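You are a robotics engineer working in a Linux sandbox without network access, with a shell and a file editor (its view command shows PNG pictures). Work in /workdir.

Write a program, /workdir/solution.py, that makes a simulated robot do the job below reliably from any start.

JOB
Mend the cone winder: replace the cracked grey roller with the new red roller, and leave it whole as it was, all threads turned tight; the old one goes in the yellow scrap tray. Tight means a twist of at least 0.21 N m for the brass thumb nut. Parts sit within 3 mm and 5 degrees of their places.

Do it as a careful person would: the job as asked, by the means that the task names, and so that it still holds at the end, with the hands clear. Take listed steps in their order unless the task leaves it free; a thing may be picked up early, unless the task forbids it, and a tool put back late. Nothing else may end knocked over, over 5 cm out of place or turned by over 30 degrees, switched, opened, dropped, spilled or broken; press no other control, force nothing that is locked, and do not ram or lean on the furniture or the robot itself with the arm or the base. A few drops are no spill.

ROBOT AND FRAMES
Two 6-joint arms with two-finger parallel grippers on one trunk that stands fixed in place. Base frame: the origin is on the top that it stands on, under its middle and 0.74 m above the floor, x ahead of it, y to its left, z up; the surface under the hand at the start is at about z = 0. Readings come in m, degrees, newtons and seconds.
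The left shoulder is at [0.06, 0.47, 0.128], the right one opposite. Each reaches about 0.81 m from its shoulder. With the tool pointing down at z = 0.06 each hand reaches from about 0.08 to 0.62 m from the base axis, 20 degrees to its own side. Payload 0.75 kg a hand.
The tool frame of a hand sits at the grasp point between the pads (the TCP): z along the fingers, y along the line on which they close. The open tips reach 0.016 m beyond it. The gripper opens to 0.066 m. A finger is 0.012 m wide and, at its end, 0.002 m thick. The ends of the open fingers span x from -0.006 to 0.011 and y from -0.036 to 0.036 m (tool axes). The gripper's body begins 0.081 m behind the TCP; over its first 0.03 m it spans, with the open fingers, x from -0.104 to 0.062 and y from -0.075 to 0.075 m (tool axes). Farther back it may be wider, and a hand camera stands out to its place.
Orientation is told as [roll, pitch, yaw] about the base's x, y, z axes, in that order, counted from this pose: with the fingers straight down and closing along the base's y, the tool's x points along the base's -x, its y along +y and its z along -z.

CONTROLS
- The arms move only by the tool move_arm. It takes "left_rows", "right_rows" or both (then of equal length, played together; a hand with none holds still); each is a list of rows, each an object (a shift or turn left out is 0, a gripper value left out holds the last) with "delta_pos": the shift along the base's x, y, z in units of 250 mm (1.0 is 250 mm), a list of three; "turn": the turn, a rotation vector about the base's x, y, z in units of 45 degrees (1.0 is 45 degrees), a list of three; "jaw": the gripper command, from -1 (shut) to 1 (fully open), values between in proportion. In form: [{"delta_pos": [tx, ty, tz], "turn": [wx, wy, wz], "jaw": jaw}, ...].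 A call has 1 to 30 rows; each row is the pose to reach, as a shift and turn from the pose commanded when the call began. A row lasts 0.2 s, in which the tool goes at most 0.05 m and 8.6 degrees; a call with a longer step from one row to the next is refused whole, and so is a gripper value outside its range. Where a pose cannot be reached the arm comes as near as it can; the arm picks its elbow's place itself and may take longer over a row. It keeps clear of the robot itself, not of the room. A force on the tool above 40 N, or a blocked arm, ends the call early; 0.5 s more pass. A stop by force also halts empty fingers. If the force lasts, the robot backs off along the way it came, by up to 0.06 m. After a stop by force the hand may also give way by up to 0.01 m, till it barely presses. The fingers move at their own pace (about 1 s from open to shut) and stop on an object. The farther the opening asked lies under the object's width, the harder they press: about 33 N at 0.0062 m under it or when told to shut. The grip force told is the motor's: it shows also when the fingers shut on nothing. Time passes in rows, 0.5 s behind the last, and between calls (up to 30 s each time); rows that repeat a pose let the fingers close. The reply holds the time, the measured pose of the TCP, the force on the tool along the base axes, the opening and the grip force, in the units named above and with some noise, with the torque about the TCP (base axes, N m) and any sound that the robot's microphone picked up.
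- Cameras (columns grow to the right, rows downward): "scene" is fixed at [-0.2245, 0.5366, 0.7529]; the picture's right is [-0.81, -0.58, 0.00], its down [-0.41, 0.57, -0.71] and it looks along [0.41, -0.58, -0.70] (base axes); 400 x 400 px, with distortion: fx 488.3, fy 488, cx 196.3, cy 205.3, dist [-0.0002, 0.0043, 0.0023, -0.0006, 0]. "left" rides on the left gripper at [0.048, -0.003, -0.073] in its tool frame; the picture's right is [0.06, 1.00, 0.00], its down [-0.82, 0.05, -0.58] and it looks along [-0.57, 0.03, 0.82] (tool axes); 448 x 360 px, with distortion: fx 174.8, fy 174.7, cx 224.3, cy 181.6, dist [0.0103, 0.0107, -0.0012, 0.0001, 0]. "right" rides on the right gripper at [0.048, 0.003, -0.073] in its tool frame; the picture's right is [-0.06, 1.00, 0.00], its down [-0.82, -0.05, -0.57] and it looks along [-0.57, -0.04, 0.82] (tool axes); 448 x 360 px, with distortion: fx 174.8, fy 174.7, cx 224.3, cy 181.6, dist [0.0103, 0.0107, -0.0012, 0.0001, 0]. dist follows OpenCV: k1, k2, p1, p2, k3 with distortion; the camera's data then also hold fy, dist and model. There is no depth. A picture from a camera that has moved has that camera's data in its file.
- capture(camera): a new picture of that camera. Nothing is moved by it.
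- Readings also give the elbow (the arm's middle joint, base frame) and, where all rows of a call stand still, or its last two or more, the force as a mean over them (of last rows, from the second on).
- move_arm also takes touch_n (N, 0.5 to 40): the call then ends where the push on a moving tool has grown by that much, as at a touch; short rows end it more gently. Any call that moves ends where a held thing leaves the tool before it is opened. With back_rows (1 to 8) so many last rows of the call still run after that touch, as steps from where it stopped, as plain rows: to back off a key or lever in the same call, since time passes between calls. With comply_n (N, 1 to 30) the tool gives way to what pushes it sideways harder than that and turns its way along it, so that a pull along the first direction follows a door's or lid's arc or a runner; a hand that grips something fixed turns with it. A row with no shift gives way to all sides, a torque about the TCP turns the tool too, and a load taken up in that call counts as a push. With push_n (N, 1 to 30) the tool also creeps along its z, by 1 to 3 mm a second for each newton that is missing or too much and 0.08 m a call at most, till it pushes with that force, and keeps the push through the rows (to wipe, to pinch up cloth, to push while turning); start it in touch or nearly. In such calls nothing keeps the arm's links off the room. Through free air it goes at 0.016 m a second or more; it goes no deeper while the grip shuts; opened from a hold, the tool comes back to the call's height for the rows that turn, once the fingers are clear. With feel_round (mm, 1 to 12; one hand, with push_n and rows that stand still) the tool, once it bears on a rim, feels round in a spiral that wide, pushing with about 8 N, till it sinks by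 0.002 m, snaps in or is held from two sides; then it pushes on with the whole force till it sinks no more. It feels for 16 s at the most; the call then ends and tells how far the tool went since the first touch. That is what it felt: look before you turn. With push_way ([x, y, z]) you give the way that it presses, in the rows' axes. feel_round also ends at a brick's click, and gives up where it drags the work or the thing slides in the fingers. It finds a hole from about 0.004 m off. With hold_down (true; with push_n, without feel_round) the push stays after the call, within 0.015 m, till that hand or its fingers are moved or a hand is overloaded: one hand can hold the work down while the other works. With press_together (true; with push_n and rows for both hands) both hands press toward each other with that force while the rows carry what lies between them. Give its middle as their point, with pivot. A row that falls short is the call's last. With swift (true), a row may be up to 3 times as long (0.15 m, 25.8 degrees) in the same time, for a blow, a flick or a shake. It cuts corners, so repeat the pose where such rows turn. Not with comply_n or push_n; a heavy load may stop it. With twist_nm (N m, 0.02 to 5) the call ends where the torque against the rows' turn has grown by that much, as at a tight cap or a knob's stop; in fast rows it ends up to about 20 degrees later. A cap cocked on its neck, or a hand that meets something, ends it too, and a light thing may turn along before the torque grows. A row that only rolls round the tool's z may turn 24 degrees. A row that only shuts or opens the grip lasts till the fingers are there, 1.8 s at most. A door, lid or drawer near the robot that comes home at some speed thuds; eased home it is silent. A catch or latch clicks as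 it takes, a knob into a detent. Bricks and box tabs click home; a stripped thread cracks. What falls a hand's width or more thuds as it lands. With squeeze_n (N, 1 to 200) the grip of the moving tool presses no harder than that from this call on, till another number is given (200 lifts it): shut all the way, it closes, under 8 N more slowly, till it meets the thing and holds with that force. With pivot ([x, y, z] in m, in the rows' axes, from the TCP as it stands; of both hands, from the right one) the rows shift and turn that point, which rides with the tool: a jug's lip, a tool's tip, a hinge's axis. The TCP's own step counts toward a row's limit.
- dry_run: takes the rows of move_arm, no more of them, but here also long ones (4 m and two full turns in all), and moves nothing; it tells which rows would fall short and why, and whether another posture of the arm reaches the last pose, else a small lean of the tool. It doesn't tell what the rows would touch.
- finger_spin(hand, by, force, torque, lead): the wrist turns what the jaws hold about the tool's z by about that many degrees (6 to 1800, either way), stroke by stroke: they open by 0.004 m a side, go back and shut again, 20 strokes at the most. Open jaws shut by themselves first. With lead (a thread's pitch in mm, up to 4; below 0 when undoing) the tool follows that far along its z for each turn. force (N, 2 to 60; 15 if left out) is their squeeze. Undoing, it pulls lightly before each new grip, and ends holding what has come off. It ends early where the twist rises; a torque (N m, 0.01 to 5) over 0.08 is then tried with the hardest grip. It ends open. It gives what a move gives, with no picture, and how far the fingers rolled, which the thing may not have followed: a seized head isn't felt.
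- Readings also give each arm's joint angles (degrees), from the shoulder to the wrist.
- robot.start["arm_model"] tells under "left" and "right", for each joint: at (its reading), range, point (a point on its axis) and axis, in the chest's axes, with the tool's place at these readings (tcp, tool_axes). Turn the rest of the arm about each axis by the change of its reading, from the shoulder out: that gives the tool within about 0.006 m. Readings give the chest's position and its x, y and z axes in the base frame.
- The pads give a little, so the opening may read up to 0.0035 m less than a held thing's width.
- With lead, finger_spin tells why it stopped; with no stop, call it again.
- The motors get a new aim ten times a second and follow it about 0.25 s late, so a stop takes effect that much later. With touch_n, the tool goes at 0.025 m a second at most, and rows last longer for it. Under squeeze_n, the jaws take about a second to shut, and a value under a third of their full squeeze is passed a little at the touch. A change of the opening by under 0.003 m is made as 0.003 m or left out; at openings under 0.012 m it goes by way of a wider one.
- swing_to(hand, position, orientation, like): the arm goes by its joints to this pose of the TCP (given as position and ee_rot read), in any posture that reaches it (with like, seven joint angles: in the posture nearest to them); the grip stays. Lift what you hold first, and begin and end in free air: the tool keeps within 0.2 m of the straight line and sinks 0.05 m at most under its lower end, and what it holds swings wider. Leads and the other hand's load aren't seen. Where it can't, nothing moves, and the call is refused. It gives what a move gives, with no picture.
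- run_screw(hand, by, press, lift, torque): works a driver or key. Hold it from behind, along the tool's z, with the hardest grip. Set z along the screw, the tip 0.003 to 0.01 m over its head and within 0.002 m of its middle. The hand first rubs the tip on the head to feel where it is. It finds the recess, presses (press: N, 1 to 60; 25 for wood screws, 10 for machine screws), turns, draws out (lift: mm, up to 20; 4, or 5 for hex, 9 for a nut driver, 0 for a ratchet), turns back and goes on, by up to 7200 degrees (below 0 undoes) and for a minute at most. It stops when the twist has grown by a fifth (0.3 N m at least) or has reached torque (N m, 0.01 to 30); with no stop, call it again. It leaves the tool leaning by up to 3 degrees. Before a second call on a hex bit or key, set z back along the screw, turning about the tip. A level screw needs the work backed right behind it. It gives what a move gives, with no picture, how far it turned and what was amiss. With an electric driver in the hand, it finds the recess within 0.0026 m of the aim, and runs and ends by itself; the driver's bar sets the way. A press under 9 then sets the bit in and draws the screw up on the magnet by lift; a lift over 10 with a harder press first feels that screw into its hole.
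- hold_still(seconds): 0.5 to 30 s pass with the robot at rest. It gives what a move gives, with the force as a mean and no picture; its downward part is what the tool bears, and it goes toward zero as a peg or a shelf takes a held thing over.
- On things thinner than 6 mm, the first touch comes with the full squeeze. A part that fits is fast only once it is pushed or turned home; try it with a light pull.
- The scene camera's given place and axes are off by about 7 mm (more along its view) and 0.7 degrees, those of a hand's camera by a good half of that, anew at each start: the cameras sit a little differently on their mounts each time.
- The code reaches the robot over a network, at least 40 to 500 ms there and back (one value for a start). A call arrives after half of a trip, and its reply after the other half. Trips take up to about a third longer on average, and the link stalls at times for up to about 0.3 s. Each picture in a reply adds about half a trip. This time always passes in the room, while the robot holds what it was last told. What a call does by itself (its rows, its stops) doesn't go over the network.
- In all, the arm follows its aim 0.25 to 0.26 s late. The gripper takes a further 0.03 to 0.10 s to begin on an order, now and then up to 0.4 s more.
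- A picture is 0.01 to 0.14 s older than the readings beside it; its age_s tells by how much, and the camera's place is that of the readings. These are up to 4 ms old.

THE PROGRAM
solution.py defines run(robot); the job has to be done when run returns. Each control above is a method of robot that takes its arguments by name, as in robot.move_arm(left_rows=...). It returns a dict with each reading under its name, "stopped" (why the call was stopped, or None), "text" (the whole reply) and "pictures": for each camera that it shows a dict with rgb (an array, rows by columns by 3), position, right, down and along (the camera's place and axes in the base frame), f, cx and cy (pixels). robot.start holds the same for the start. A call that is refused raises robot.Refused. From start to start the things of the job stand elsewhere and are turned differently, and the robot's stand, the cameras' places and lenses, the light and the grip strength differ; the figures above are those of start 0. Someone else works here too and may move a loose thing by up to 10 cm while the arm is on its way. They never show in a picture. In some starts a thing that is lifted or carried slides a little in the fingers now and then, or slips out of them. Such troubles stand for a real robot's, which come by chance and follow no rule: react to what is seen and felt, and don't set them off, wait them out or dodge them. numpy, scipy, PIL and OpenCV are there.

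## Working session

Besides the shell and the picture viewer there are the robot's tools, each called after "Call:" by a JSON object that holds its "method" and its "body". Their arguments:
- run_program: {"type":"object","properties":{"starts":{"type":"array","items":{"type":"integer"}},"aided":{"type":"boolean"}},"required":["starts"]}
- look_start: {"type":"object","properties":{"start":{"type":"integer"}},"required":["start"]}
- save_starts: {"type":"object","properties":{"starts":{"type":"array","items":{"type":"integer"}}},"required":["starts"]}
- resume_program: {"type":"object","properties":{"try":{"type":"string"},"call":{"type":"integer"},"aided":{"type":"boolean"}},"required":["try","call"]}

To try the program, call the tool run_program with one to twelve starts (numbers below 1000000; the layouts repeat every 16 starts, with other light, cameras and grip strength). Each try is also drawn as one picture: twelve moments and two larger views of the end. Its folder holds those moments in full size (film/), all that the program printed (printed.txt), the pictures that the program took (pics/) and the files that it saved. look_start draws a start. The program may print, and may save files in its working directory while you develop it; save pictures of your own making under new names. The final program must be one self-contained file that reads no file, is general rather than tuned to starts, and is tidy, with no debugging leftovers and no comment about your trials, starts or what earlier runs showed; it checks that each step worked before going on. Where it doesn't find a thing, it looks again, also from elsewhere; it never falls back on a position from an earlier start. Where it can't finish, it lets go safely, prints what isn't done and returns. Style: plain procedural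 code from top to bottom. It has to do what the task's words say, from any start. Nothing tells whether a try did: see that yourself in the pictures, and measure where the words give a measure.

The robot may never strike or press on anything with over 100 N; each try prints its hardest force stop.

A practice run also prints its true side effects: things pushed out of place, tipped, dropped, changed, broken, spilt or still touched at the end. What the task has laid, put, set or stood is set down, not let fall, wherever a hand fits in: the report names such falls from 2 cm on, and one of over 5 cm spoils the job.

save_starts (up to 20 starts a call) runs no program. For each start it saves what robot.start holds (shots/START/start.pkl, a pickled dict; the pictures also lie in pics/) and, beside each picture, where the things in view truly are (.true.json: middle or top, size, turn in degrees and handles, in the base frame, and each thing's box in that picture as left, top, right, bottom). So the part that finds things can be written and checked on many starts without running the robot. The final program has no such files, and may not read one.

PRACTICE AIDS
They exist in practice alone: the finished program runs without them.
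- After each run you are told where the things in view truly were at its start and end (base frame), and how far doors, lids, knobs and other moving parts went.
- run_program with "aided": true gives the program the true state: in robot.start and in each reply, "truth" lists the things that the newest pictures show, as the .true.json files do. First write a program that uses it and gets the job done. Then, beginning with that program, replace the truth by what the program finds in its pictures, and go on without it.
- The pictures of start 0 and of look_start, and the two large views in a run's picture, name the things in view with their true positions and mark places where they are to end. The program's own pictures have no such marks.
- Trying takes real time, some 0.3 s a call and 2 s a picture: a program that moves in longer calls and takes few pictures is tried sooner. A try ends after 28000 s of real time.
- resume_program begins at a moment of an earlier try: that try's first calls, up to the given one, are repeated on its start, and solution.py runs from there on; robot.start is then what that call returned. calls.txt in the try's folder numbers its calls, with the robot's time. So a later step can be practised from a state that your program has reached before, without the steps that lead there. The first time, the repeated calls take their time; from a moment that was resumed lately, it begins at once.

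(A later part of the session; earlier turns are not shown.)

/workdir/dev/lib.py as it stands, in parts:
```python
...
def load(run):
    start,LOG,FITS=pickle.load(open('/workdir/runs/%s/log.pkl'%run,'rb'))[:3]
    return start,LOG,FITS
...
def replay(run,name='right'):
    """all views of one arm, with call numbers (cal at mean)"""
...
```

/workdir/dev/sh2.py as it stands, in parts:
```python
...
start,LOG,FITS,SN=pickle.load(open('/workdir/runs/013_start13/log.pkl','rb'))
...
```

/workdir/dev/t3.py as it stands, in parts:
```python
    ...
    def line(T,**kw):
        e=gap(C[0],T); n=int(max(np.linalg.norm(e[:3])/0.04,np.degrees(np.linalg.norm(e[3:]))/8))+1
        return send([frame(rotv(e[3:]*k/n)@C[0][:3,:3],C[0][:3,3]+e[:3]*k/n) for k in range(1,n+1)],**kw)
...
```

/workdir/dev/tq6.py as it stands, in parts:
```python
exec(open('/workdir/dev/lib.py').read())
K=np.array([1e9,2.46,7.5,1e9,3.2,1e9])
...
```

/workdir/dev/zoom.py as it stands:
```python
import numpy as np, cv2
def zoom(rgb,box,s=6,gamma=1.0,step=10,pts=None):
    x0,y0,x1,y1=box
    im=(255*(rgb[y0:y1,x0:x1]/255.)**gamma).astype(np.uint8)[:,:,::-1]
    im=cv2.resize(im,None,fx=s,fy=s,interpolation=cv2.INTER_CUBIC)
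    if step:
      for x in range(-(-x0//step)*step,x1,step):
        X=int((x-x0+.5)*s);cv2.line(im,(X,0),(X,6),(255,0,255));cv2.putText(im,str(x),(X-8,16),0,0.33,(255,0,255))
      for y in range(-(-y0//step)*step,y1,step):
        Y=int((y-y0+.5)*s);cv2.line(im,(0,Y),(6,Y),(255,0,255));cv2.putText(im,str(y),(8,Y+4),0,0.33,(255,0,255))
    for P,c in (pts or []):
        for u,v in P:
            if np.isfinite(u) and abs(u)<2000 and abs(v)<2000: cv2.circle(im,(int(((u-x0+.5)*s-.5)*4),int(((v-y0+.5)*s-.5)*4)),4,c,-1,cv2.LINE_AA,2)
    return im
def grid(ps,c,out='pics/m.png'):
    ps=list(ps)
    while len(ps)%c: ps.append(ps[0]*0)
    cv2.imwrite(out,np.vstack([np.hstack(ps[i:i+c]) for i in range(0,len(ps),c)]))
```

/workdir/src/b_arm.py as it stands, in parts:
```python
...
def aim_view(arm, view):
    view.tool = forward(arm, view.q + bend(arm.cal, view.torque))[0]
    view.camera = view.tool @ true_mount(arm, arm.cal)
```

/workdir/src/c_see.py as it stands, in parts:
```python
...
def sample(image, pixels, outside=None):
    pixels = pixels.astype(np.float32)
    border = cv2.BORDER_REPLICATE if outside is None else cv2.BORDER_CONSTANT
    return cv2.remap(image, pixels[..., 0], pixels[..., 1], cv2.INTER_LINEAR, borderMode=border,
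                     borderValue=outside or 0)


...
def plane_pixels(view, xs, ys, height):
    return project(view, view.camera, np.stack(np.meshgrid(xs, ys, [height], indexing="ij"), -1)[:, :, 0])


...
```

View /workdir/pics/m.png

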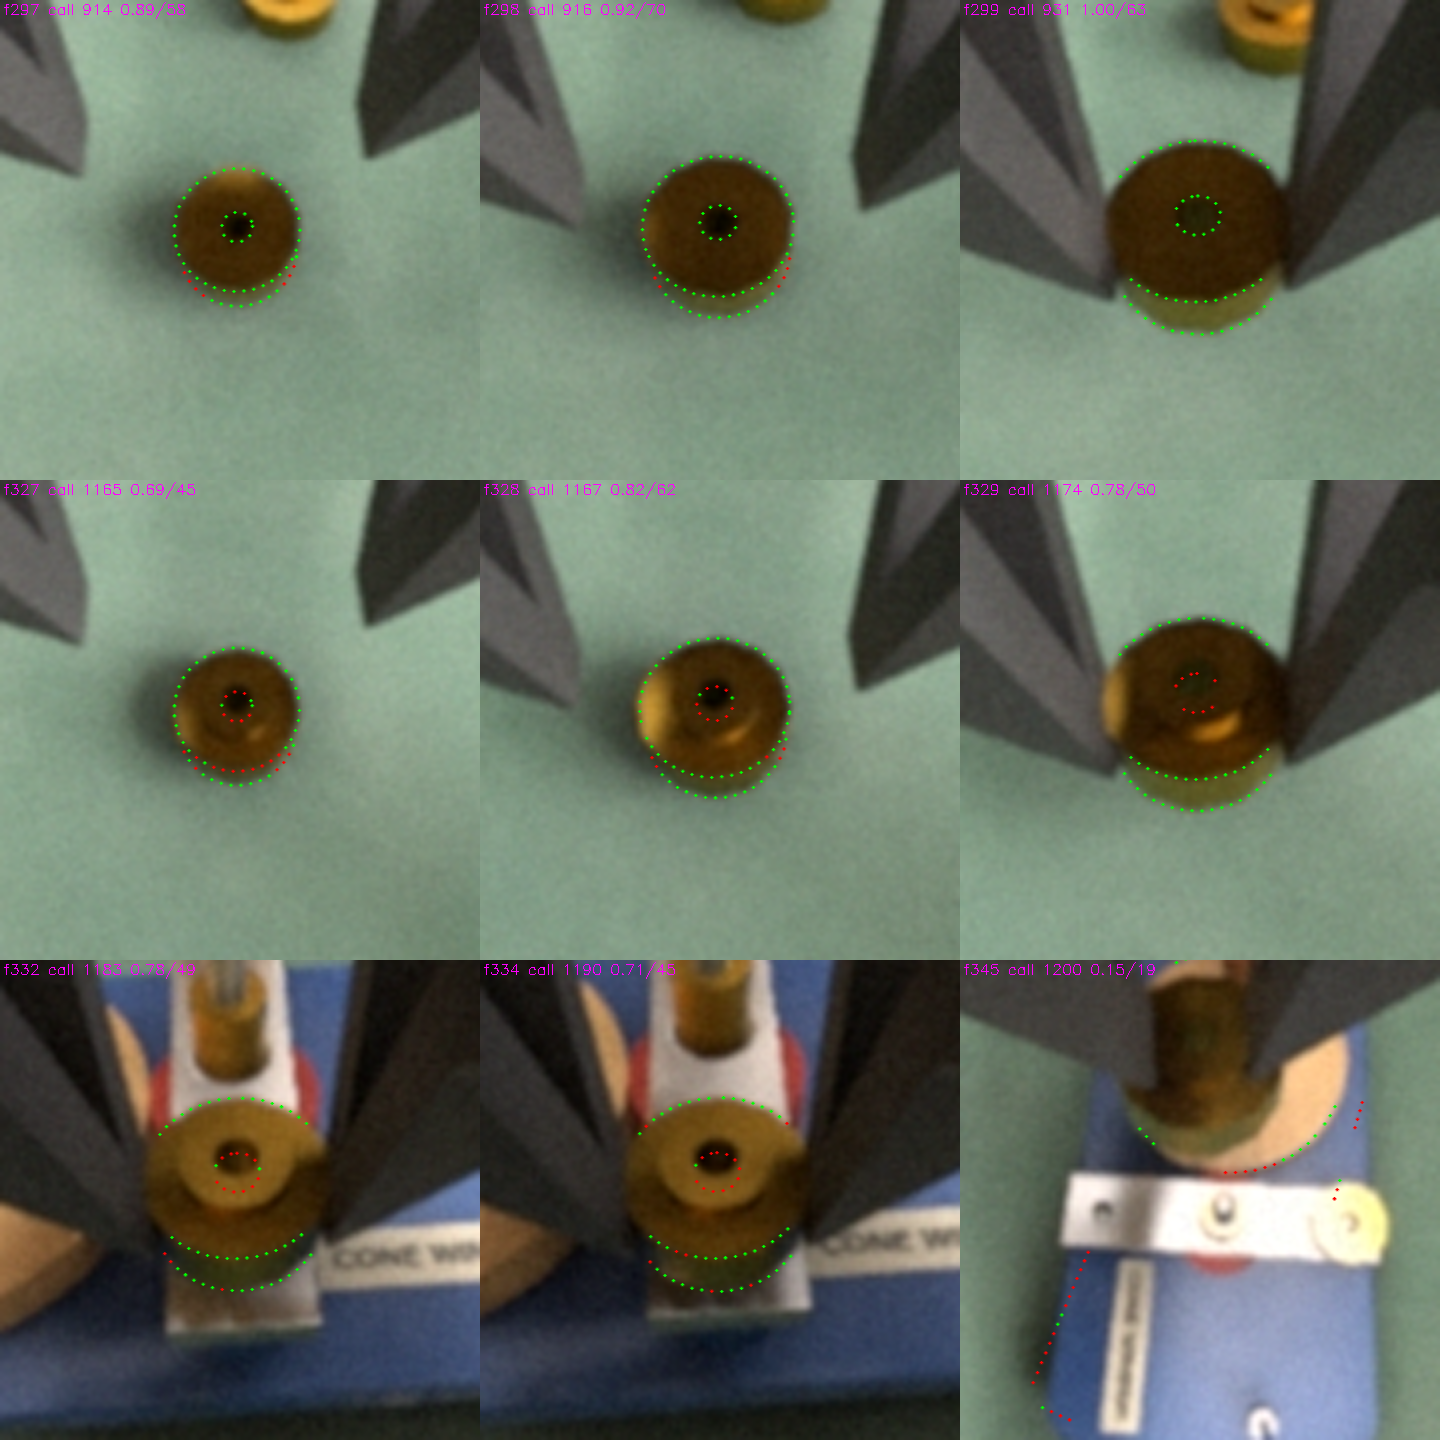

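```bash
cd /workdir; for s in 1 2 3 4 5; do awk '/tighten/{printf "\n"} /step Tz/{printf "%s/%s ",$4,$6}' runs/021_start$s/trace.txt; done; echo; for s in 1 2 3 5; do grep -c ' roll ' runs/021_start$s/trace.txt;  grep 'roll False' runs/021_start$s/trace.txt | cut -c1-120; done; python3 - <<'E'
import pickle,numpy as np
s=pickle.load(open('/workdir/shots/0/start.pkl','rb'))
m=s['arm_model']['right']
for k in m: print(k,np.round(m[k],3).tolist())
E
```

```text
0.54/26.0 0.48/26.0 
0.33/27.0 0.26/27.0 0.29/27.0 0.22/27.0 0.17/27.0 0.05/26.5 0.01/26.2 -0.03/25.7 0.05/25.5 0.01/25.3 0.08/25.0 0.20/25.0 0.23/25.0 0.23/25.0 0.33/25.0 0.31/25.0 0.34/25.0 0.28/25.0 0.26/25.0 0.03/24.8 0.22/24.5 -0.06/22.0 -0.01/20.5 -0.09/19.5 0.03/18.7 0.15/26.7 0.13/26.5 0.21/26.5 -0.09/26.0 0.01/25.7 0.03/25.5 0.08/25.3 0.16/25.0 0.22/25.0 0.26/25.0 0.29/25.0 0.30/25.0 0.34/25.0 0.35/25.0 0.32/25.3 0.35/25.3 0.49/25.3 0.47/25.3 
0.49/25.7 0.47/25.7 
0.29/27.0 0.26/27.0 0.20/27.0 0.27/26.8 0.25/26.8 0.18/26.8 0.20/26.8 0.16/26.8 0.17/26.8 0.20/26.5 0.10/26.5 0.06/26.3 -0.01/25.5 -0.01/25.5 0.14/25.2 0.18/25.2 0.25/25.0 0.37/25.0 0.35/25.2 0.38/25.2 0.38/25.2 
0.22/27.0 0.23/27.0 0.26/27.0 0.23/26.6 0.17/26.6 0.18/26.6 0.05/26.3 0.04/26.3 0.03/25.9 0.02/25.2 0.18/25.2 0.25/25.2 0.25/25.2 0.36/25.2 0.37/25.2 0.37/25.2 0.43/25.2 0.45/25.2 
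0.29/27.0 0.25/27.0 0.21/27.0 0.22/27.0 0.20/26.6 0.20/26.6 0.11/26.6 0.19/26.6 0.14/26.3 0.04/26.3 0.04/25.9 -0.07/25.2 0.20/25.2 0.27/25.2 0.30/25.2 0.29/25.2 0.39/25.2 0.39/25.2 
0.30/26.9 0.28/26.9 0.29/26.9 0.22/26.9 0.26/26.9 0.23/26.9 -0.06/26.5 -0.01/26.2 0.02/25.8 0.08/25.5 0.11/25.2 0.22/25.2 0.22/25.2 0.25/25.2 0.33/25.2 0.26/25.2 0.36/25.2 0.31/25.2 0.34/25.2 0.31/25.2 0.32/25.2 0.30/25.2 0.10/24.5 -0.04/21.1 -0.11/19.7 0.21/26.9 0.16/26.9 0.14/26.9 0.11/26.5 0.10/26.2 0.02/25.8 -0.10/25.5 0.08/25.2 0.25/25.2 0.31/25.2 0.41/25.2 0.42/25.2 
0.24/26.9 0.22/26.6 0.21/26.6 0.11/26.2 0.07/26.2 0.08/25.9 -0.07/25.5 -0.02/25.2 0.14/25.2 0.27/25.2 0.35/25.2 0.40/25.2 0.35/25.2 0.40/25.2 0.37/25.2 0.40/25.2 0.41/25.2 
0.24/26.9 0.17/26.9 0.15/26.6 0.13/26.6 0.12/26.2 0.09/26.2 0.06/25.9 -0.13/25.2 0.18/25.2 0.30/24.8 0.37/24.8 0.40/25.2 0.43/25.2 
104
 884   roll False [-0.3 0.5 1.2 | -0.3 -0.5 -38.4] w 25.0 F [0 1 0] b 0.0 Tz -0.21
1126   roll False [1.2 -0.2 1.3 | 0.4 -0.5 19.5] w 25.0 F [ 1 -3  0] b 0.0 Tz -0.34
104
 838   roll False [-0.2 0.8 0.3 | 0.1 -0.5 -38.8] w 25.2 F [0 2 1] b 0.0 Tz -0.17
1017   roll False [-0.5 0.1 0.5 | -0.4 0.0 20.4] w 25.2 F [0 3 0] b 0.0 Tz -0.31
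104
 838   roll False [-0.3 0.3 1.8 | 0.1 -0.6 20.7] w 25.2 F [-1 -1  1] b 0.0 Tz -0.21
1049   roll False [-0.1 0.1 1.2 | 0.6 -0.4 19.9] w 25.2 F [0 1 1] b 0.0 Tz -0.19
104
 830   roll False [-0.8 1.3 0.7 | 0.2 0.3 26.2] w 25.2 F [ 0 -1  0] b 0.0 Tz -0.20
1036   roll False [0.3 0.1 2.8 | -0.5 -0.3 -20.8] w 25.2 F [0 5 2] b 0.0 Tz -0.19
at [51.72, 16.99, 0.0, 62.35, 0.0, 101.46, 51.6]
range [[-175.0, 175.0], [-104.0, 70.0], [0.0, 0.0], [2.0, 178.0], [-175.0, 175.0], [-105.0, 126.0], [-175.0, 175.0]]
point [[0.06, -0.47, -0.048], [0.06, -0.47, 0.0], [0.06, -0.47, 0.0], [0.15, -0.356, 0.27], [0.271, -0.202, 0.307], [0.332, -0.125, 0.325], [0.331, -0.126, 0.22]]
axis [[0.0, 0.0, 1.0], [-0.785, 0.62, 0.0], [0.0, 0.0, 0.0], [-0.785, 0.62, 0.0], [0.609, 0.771, 0.185], [-0.785, 0.62, 0.0], [-0.009, -0.011, -1.0]]Traceback (most recent call last):
  File "<stdin>", line 4, in <module>
    return _wrapfunc(a, 'round', decimals=decimals, out=out)
    return _wrapit(obj, method, *args, **kwds)
    result = getattr(arr, method)(*args, **kwds)
numpy._core._exceptions._UFuncOutputCastingError: Cannot cast ufunc 'multiply' output from dtype('float64') to dtype('bool') with casting rule 'same_kind'
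```

```bash
cd /workdir && cat > dev/plane.py <<'E'
# plane.py RUN call... : pictures warped onto the table (x up, y left)
exec(open('/workdir/dev/lib.py').read())
run=sys.argv[1]
arm,views,LOG,F=replay(run)
L=pickle.load(open('/workdir/runs/%s/log.pkl'%run,'rb'))
arm.cal=L[4]['right']['cal']
xs,ys=np.arange(0.8,-0.2,-0.002),np.arange(0.2,-1.0,-0.002)
out=[]
for c in map(int,sys.argv[2:]):
    c=min(k for k in views if k>=c);v=views[c];aim_view(arm,v)
    px=plane_pixels(v,xs,ys,0.0);im=sample(v.image,px,0.0001).astype(np.uint8)[...,::-1].copy()
    for x in np.arange(-0.1,0.8,0.1): r=int((0.8-x)/0.002);cv2.line(im,(0,r),(599,r),(255,255,0),1);cv2.putText(im,'%.1f'%x,(0,r-2),0,0.4,(255,0,255))
    for y in np.arange(-0.9,0.2,0.1): r=int((0.2-y)/0.002);cv2.line(im,(r,0),(r,499),(255,255,0),1);cv2.putText(im,'%.1f'%y,(r,12),0,0.4,(255,0,255))
    out.append(im)
grid(out,2)
E
python3 dev/plane.py 021_start4 23 26 813 870
```

```text
(no output)
```

View /workdir/pics/m.png

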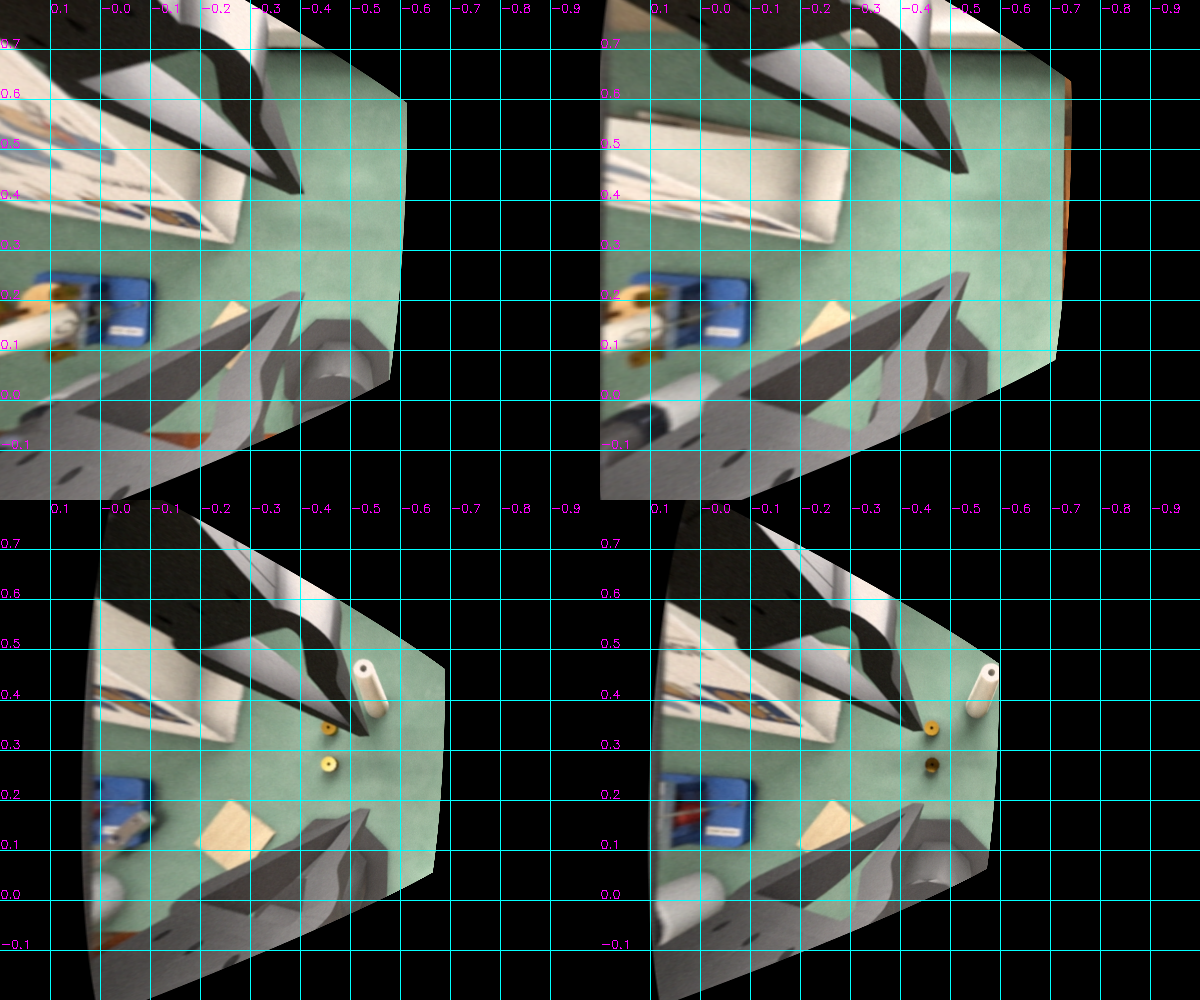

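```bash
cd /workdir && wc -l src/*.py dev/*.py && cat mk.sh && cat src/a_geom.py src/b_arm.py
```

```text
    95 src/a_geom.py
   247 src/b_arm.py
   204 src/c_see.py
   125 src/d_model.py
    61 src/e_cal.py
   560 src/f_job.py
    23 dev/an1.py
    23 dev/an2.py
    17 dev/an3.py
    73 dev/ba.py
    34 dev/ba2.py
    64 dev/ba3.py
    14 dev/calls.py
    17 dev/clr.py
   100 dev/common.py
    28 dev/core.py
    51 dev/eng.py
    73 dev/fing.py
    32 dev/fing2.py
    96 dev/hooks.py
    27 dev/kfit.py
    34 dev/kin.py
    14 dev/lead.py
    37 dev/lib.py
     7 dev/off1.py
    15 dev/plane.py
    19 dev/plot.py
    17 dev/pnp.py
    18 dev/reach.py
    21 dev/resume.py
    20 dev/se1.py
     6 dev/sends.py
    14 dev/sf.py
    32 dev/sh1.py
    44 dev/sh2.py
    26 dev/t1.py
    37 dev/t2.py
    36 dev/t3.py
    13 dev/top.py
    21 dev/tq.py
    17 dev/tq2.py
    26 dev/tq3.py
    25 dev/tq4.py
    10 dev/tq5.py
    22 dev/tq6.py
     4 dev/v1.py
     9 dev/v2.py
    15 dev/v3.py
     7 dev/v4.py
    29 dev/vis.py
    64 dev/x1.py
    29 dev/x2.py
    33 dev/x3.py
    26 dev/x4.py
    21 dev/x5.py
    43 dev/x6.py
    18 dev/zoom.py
  2793 total
#!/bin/bash
cat src/[a-z]_*.py "$@" dev/hooks.py > solution.py && python3 -m py_compile solution.py
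"""Mend the cone winder: swap the cracked grey roller for the new red one."""
from types import SimpleNamespace

import cv2
import numpy as np
from scipy.ndimage import gaussian_filter1d
from scipy.spatial.transform import Rotation

MM = 1e-3
DEG = np.pi / 180


# ---------------------------------------------------------------- poses

def frame(rot=None, pos=(0, 0, 0)):
    pose = np.eye(4)
    if rot is not None:
        pose[:3, :3] = rot
    pose[:3, 3] = pos
    return pose


def turn(vector):
    return cv2.Rodrigues(np.array(vector, float))[0]


def shift(x, y, z):
    return frame(pos=(x, y, z))


def twist(six):
    return frame(turn(six[3:]), six[:3])


def flat(x, y, yaw=0.0, z=0.0):
    """The pose of a thing that stands upright."""
    return frame(turn([0, 0, yaw]), (x, y, z))


def down(yaw, lean=0.0):
    """The pose of a tool that points down, its tips leaning away from its camera."""
    return frame(turn([0, 0, yaw]) @ turn([0, -lean, 0]) @ np.diag([-1.0, 1.0, -1.0]))


def inverse(pose):
    return frame(pose[:3, :3].T, -pose[:3, :3].T @ pose[:3, 3])


def apply(pose, points):
    return np.asarray(points) @ pose[:3, :3].T + pose[:3, 3]


def gap(a, b):
    """The shift and the turn from pose a to pose b, in their common axes."""
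    return np.r_[b[:3, 3] - a[:3, 3], Rotation.from_matrix(b[:3, :3] @ a[:3, :3].T).as_rotvec()]


def moved(pose, six):
    return frame(turn(six[3:]) @ pose[:3, :3], pose[:3, 3] + six[:3])


def raised(pose, height):
    return shift(0, 0, height) @ pose


def yaw_of(pose):
    return np.arctan2(-pose[0, 1], pose[1, 1])


def wrap(angle, period=2 * np.pi):
    return (angle + period / 2) % period - period / 2


def squared_up(axes):
    u, _, vt = np.linalg.svd(np.array(axes, float).T)
    return u @ vt


def solve(residuals, start, sigma, mean=None, soft=None, rounds=4):
    """Robust Gauss-Newton with a Gaussian prior; gives the values and their information matrix."""
    x = np.array(start, float)
    sigma = np.asarray(sigma, float)
    mean = np.zeros(len(x)) if mean is None else mean
    for _ in range(rounds):
        r = residuals(x)
        jac = np.array([(residuals(x + 1e-6 * e) - r) / 1e-6 for e in np.eye(len(x))]).T
        step = np.zeros(len(x))
        for _ in range(3):
            weight = np.ones(len(r)) if soft is None else 1 / (1 + ((r + jac @ step) / soft) ** 2)
            info = jac.T @ (jac * weight[:, None])
            step = -np.linalg.solve(info + np.diag(sigma ** -2), jac.T @ (weight * r) + (x - mean) / sigma ** 2)
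        x += step
    return x, info


# ---------------------------------------------------------------- arms

JOINTS = [0, 1, 3, 4, 5, 6]                                     # the third reading is no joint
RUB = np.array([0.27, 0.7, 2.1, 0.08, 0.37, 0.05])              # each joint's friction, in N m
LOAD_RUB = np.array([0, 0.29, 0, 0, 0, 0])                      # and how much more per N m of weight
TRAIL = np.array([0.5, 0.39, 0.145, 0.8, 0.33, 3.0]) * DEG      # how far it trails its command per N m of that
SAG = np.array([0, 0.14, 0.07, 0, 0, 0]) * DEG                  # per N m of weight, seen by the motors
LEAST = np.array([0, 0.5, 0.2, 0, 0, 0]) * DEG                  # the heavy joints make no smaller steps
FELT = [1, 2, 4]                                                # the joints whose friction shows in the readings
OPEN = 0.066

# An arm's calibration: camera mount (6), joint zeros (6), unread flex per N m (6).
CAL_MEAN = np.r_[np.zeros(12), np.array([0, 0.05, 0.05, 0.3, 0.3, 0]) * DEG]
CAL_SIGMA = np.r_[[4 * MM] * 3, [0.4 * DEG] * 3, [2.5 * DEG] * 6,
                  np.array([0.001, 0.04, 0.04, 0.4, 0.4, 0.001]) * DEG]


def read_pose(reply, name):
    rot = Rotation.from_euler("xyz", reply[name + "_ee_rot"], degrees=True).as_matrix()
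    return frame(rot, reply[name + "_position"]) @ down(0)


def camera_pose(picture):
    return frame(squared_up([picture["right"], picture["down"], picture["along"]]), picture["position"])


def make_arm(robot, name):
    start = robot.start
    model = start["arm_model"][name]
    chest = frame(squared_up(start["chest axes"]), start["chest position"])
    axes = np.array(model["axis"])[JOINTS] @ chest[:3, :3].T
    arm = SimpleNamespace(
        robot=robot, name=name, zero=np.array(model["at"])[JOINTS] * DEG,
        axes=axes / np.linalg.norm(axes, axis=1)[:, None], points=apply(chest, np.array(model["point"])[JOINTS]),
        home=chest @ frame(squared_up(model["tool_axes"]), model["tcp"]),
        mount=inverse(read_pose(start, name)) @ camera_pose(start["pictures"][name]),
        cal=CAL_MEAN.copy(), play=np.zeros(6), jaw=1.0, held=None, grip=None, tied=False, winder=None)
    take_reply(arm, start)
    arm.aim = aim_for(arm, arm.q, arm.play)
    return arm


def forward(arm, q):
    """The tool's pose, the Jacobian and the joints' places at these joint angles."""
    pose, axes, points = np.eye(4), [], []
    for axis, point, angle in zip(arm.axes, arm.points, q - arm.zero):
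        axes.append(pose[:3, :3] @ axis)
        points.append(apply(pose, point))
        rot = turn(axis * angle)
        pose = pose @ frame(rot, point - rot @ point)
    pose = pose @ arm.home
    axes, points = np.array(axes), np.array(points)
    return pose, np.vstack([np.cross(axes, pose[:3, 3] - points).T, axes.T]), points


def backward(arm, pose, q):
    """Joint angles near q that reach the pose, or come as near as they can."""
    for _ in range(25):
        now, jac, _ = forward(arm, q)
        miss = gap(now, pose)
        if np.abs(miss).max() < 2e-5:
            break
        step = np.linalg.solve(jac.T @ jac + 1e-6 * np.eye(6), jac.T @ miss)
        q = q + step * min(1, 0.3 / np.abs(step).max())
    return q


def weight_torque(arm, q):
    pose, jac, points = forward(arm, q)
    masses = [(2, 0.8, (points[1] + points[2]) / 2), (4, 0.9, (points[2] + points[4]) / 2),
              (6, 0.9, apply(pose, [0, 0, -0.12]))]
    torque = np.zeros(6)
    for count, mass, centre in masses:
        lever = np.cross(centre - points[:count], [0, 0, -9.81 * mass])
        torque[:count] += (jac[3:, :count].T * lever).sum(1)
    return torque


def bend(cal, torque):
    """How far the true joint angles lie from the motors' readings."""
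    return cal[6:12] + cal[12:18] * torque


def true_pose(arm, q):
    return forward(arm, q + bend(arm.cal, weight_torque(arm, q)))[0]


def true_mount(arm, cal):
    return moved(arm.mount, cal[:6])


def take_reply(arm, reply):
    name = arm.name
    arm.reply = reply
    arm.q = backward(arm, read_pose(reply, name), np.array(reply[name + "_joint angles"])[JOINTS] * DEG)
    arm.pose = true_pose(arm, arm.q)
    arm.width = reply[name + "_gripper_width"]
    _, jac, points = forward(arm, arm.q)
    levers = np.cross(jac[3:].T, points[4] - points)
    arm.effort = (0.1 * weight_torque(arm, arm.q) - levers @ reply[name + "_contact_force"]
                  - jac[3:].T @ reply[name + "_ft_torque"])


def friction(arm, q):
    return RUB + LOAD_RUB * np.abs(weight_torque(arm, q))


def support(arm):
    """The upward force on the tool that the friction of shoulder and elbow doesn't explain."""
    rub = friction(arm, arm.q)
    forces = -(arm.effort - np.clip(arm.effort, -rub, rub))[1:3] / forward(arm, arm.q)[1][2, 1:3]
    return forces[np.abs(forces).argmax()]


def aim_for(arm, q, play):
    return q + play - SAG * weight_torque(arm, q)


def joints_for(arm, pose, q):
    """The readings near q at which the tool truly has this pose."""
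    offset = bend(arm.cal, weight_torque(arm, q))
    return backward(arm, pose, q + offset) - offset


def send(arm, path, plays, **options):
    """Runs a path of joint angles, each commanded that far ahead of its joint as plays tell."""
    origin, offset = forward(arm, arm.aim)[0], arm.aim - aim_for(arm, arm.q, arm.play)
    aims = [aim_for(arm, q, play) + offset for q, play in zip(path, plays)]
    steps = [gap(origin, forward(arm, aim)[0]) for aim in aims]
    rows = [{"delta_pos": list(step[:3] / 0.25), "turn": list(step[3:] / (45 * DEG)), "jaw": arm.jaw} for step in steps]
    take_reply(arm, arm.robot.move_arm(**{arm.name + "_rows": rows}, **options))
    stopped = bool(arm.reply["stopped"])
    arm.aim, arm.play = aims[-1], path[-1] + plays[-1] - arm.q
    if stopped:
        arm.play = SAG * weight_torque(arm, arm.q)
        arm.aim = arm.q
    if not arm.tied:
        band = TRAIL * friction(arm, arm.q)
        arm.play = np.clip(arm.play, -band, band)
        arm.play[FELT] = np.clip(TRAIL * arm.effort, -2 * band, 2 * band)[FELT]
        arm.aim = arm.aim + (1 if stopped else 0.2) * (aim_for(arm, arm.q, arm.play) - arm.aim)
    return not stopped


def follow(arm, poses, **options):
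    """Runs through these true poses, leading each joint by its friction."""
    path, plays = [], []
    q, play = arm.q, arm.play
    for pose in poses:
        ahead = joints_for(arm, pose, q)
        band = TRAIL * friction(arm, ahead)
        play = np.clip(play + 12 * (ahead - q), -band, band)
        q = ahead
        path.append(q)
        plays.append(play)
    return send(arm, path, plays, **options)


def travel(arm, goal, pace=0.03, **options):
    """A straight move that starts and ends gently; pace is its longest row."""
    way = gap(arm.pose, goal)
    length = max(np.linalg.norm(way[:3]) / pace, np.linalg.norm(way[3:]) / (6 * DEG))
    count = int(np.ceil(1.5 * length)) + 3
    if count > 30:
        return travel(arm, moved(arm.pose, way / 2), pace, **options) and travel(arm, goal, pace, **options)
    t = np.arange(1, count + 1) / count
    return follow(arm, [moved(arm.pose, way * u) for u in t * t * (3 - 2 * t)], **options)


def miss_at(pose, goal, point):
    """The shift and turn left from pose to goal, at a point that rides with the tool."""
    return gap(pose @ shift(*point), goal @ shift(*point))


def step_to(arm, q, pace=2 * MM, **options):
    """A short move by the joints; one that isn't to move is left slack."""
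    step, band = q - arm.q, TRAIL * friction(arm, q)
    band[1:3] += np.clip(np.sign(step) * arm.play - band, 0, [0, 1.6 * DEG, 0.6 * DEG, 0, 0, 0])[1:3]
    play = np.clip(10 * step, -band, band)
    way = gap(forward(arm, arm.q + arm.play)[0], forward(arm, q + play)[0])
    count = int(np.clip(max(np.linalg.norm(way[:3]) / pace, np.linalg.norm(way[3:]) / (7.5 * DEG)) + 1, 2, 28))
    parts = np.r_[1:count + 1, count, count] / count
    return send(arm, [arm.q + step * u for u in parts],
                [arm.play + (play - arm.play) * min(1, 2 * u) for u in parts], **options)


def nudge(arm, goal, point=(0, 0, 0), rise=None, **options):
    """Brings the point over its goal and rises by so much, if it can be without the heavy joints."""
    goal = raised(goal, 0 if rise is None else rise - miss_at(arm.pose, goal, point)[2])
    for resting in ([], [1], [1, 2])[2 if rise == 0 else 0:]:
        q, free = arm.q.copy(), np.setdiff1d(range(6), resting)
        weight = 1 / np.array([0.1 * MM, 0.1 * MM, 0.1 * MM if 2 in free else 1, 0.4 * DEG, 0.4 * DEG, 0.1 * DEG])
        for _ in range(4):
            pose, jac = true_pose(arm, q), forward(arm, q)[1]
            jac[:3] += np.cross(jac[3:].T, pose[:3, :3] @ point).T
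            miss = miss_at(pose, goal, point)
            q[free] += np.linalg.lstsq(jac[:, free] * weight[:, None], miss * weight, rcond=None)[0]
        heaviest = len(resting) + 1
        if abs(q - arm.q)[heaviest] >= LEAST[heaviest] or abs(rise or 0) > 5 * MM:
            break
    return step_to(arm, q, **options)


def settle(arm, goal, point=(0, 0, 0), within=0.4 * MM, height=1.5 * MM, tries=8):
    """Brings the point that rides with the tool onto its place at a nearby goal; False if something is in the way."""
    for left in range(tries, 0, -1):
        miss = miss_at(arm.pose, goal, point)
        coarse = (abs(miss[2]) > height or np.hypot(*miss[3:5]) > 1 * DEG) and left > 2
        if not coarse and np.hypot(*miss[:2]) < within and abs(miss[5]) < 0.6 * DEG:
            break
        if not nudge(arm, goal, point, None if coarse else 0):
            return False
    return np.linalg.norm(miss_at(arm.pose, goal, point)[:3]) < height + 3 * MM


def slide(arm, goal, point=(0, 0, 0), stride=8 * MM, force=4):
    """Goes straight up or down to the goal, keeping the point on its upright line; False if it is held back."""
    way = np.sign(miss_at(arm.pose, goal, point)[2])
    for _ in range(int(3 * abs(miss_at(arm.pose, goal, point)[2]) / stride) + 5):
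        left = way * miss_at(arm.pose, goal, point)[2]
        if left < 1.2 * MM:
            return True
        if not nudge(arm, goal, point, way * left / np.ceil(left / stride)) or -way * support(arm) > force:
            return False
    return way * miss_at(arm.pose, goal, point)[2] < 3 * MM


def set_jaw(arm, width, **options):
    arm.jaw = float(np.clip(2 * width / OPEN - 1, -1, 1))
    take_reply(arm, arm.robot.move_arm(**{arm.name + "_rows": [{"jaw": arm.jaw}]}, **options))


def capture(arm):
    """A picture from the hand's camera, with the arm's state at that moment."""
    picture = arm.robot.capture(camera=arm.name)["pictures"][arm.name]
    q = backward(arm, camera_pose(picture) @ inverse(arm.mount), arm.q)
    view = SimpleNamespace(picture=picture, image=picture["rgb"].astype(np.float32), q=q,
                           torque=weight_torque(arm, q), width=arm.width)
    aim_view(arm, view)
    return view


def aim_view(arm, view):
    view.tool = forward(arm, view.q + bend(arm.cal, view.torque))[0]
    view.camera = view.tool @ true_mount(arm, arm.cal)
```

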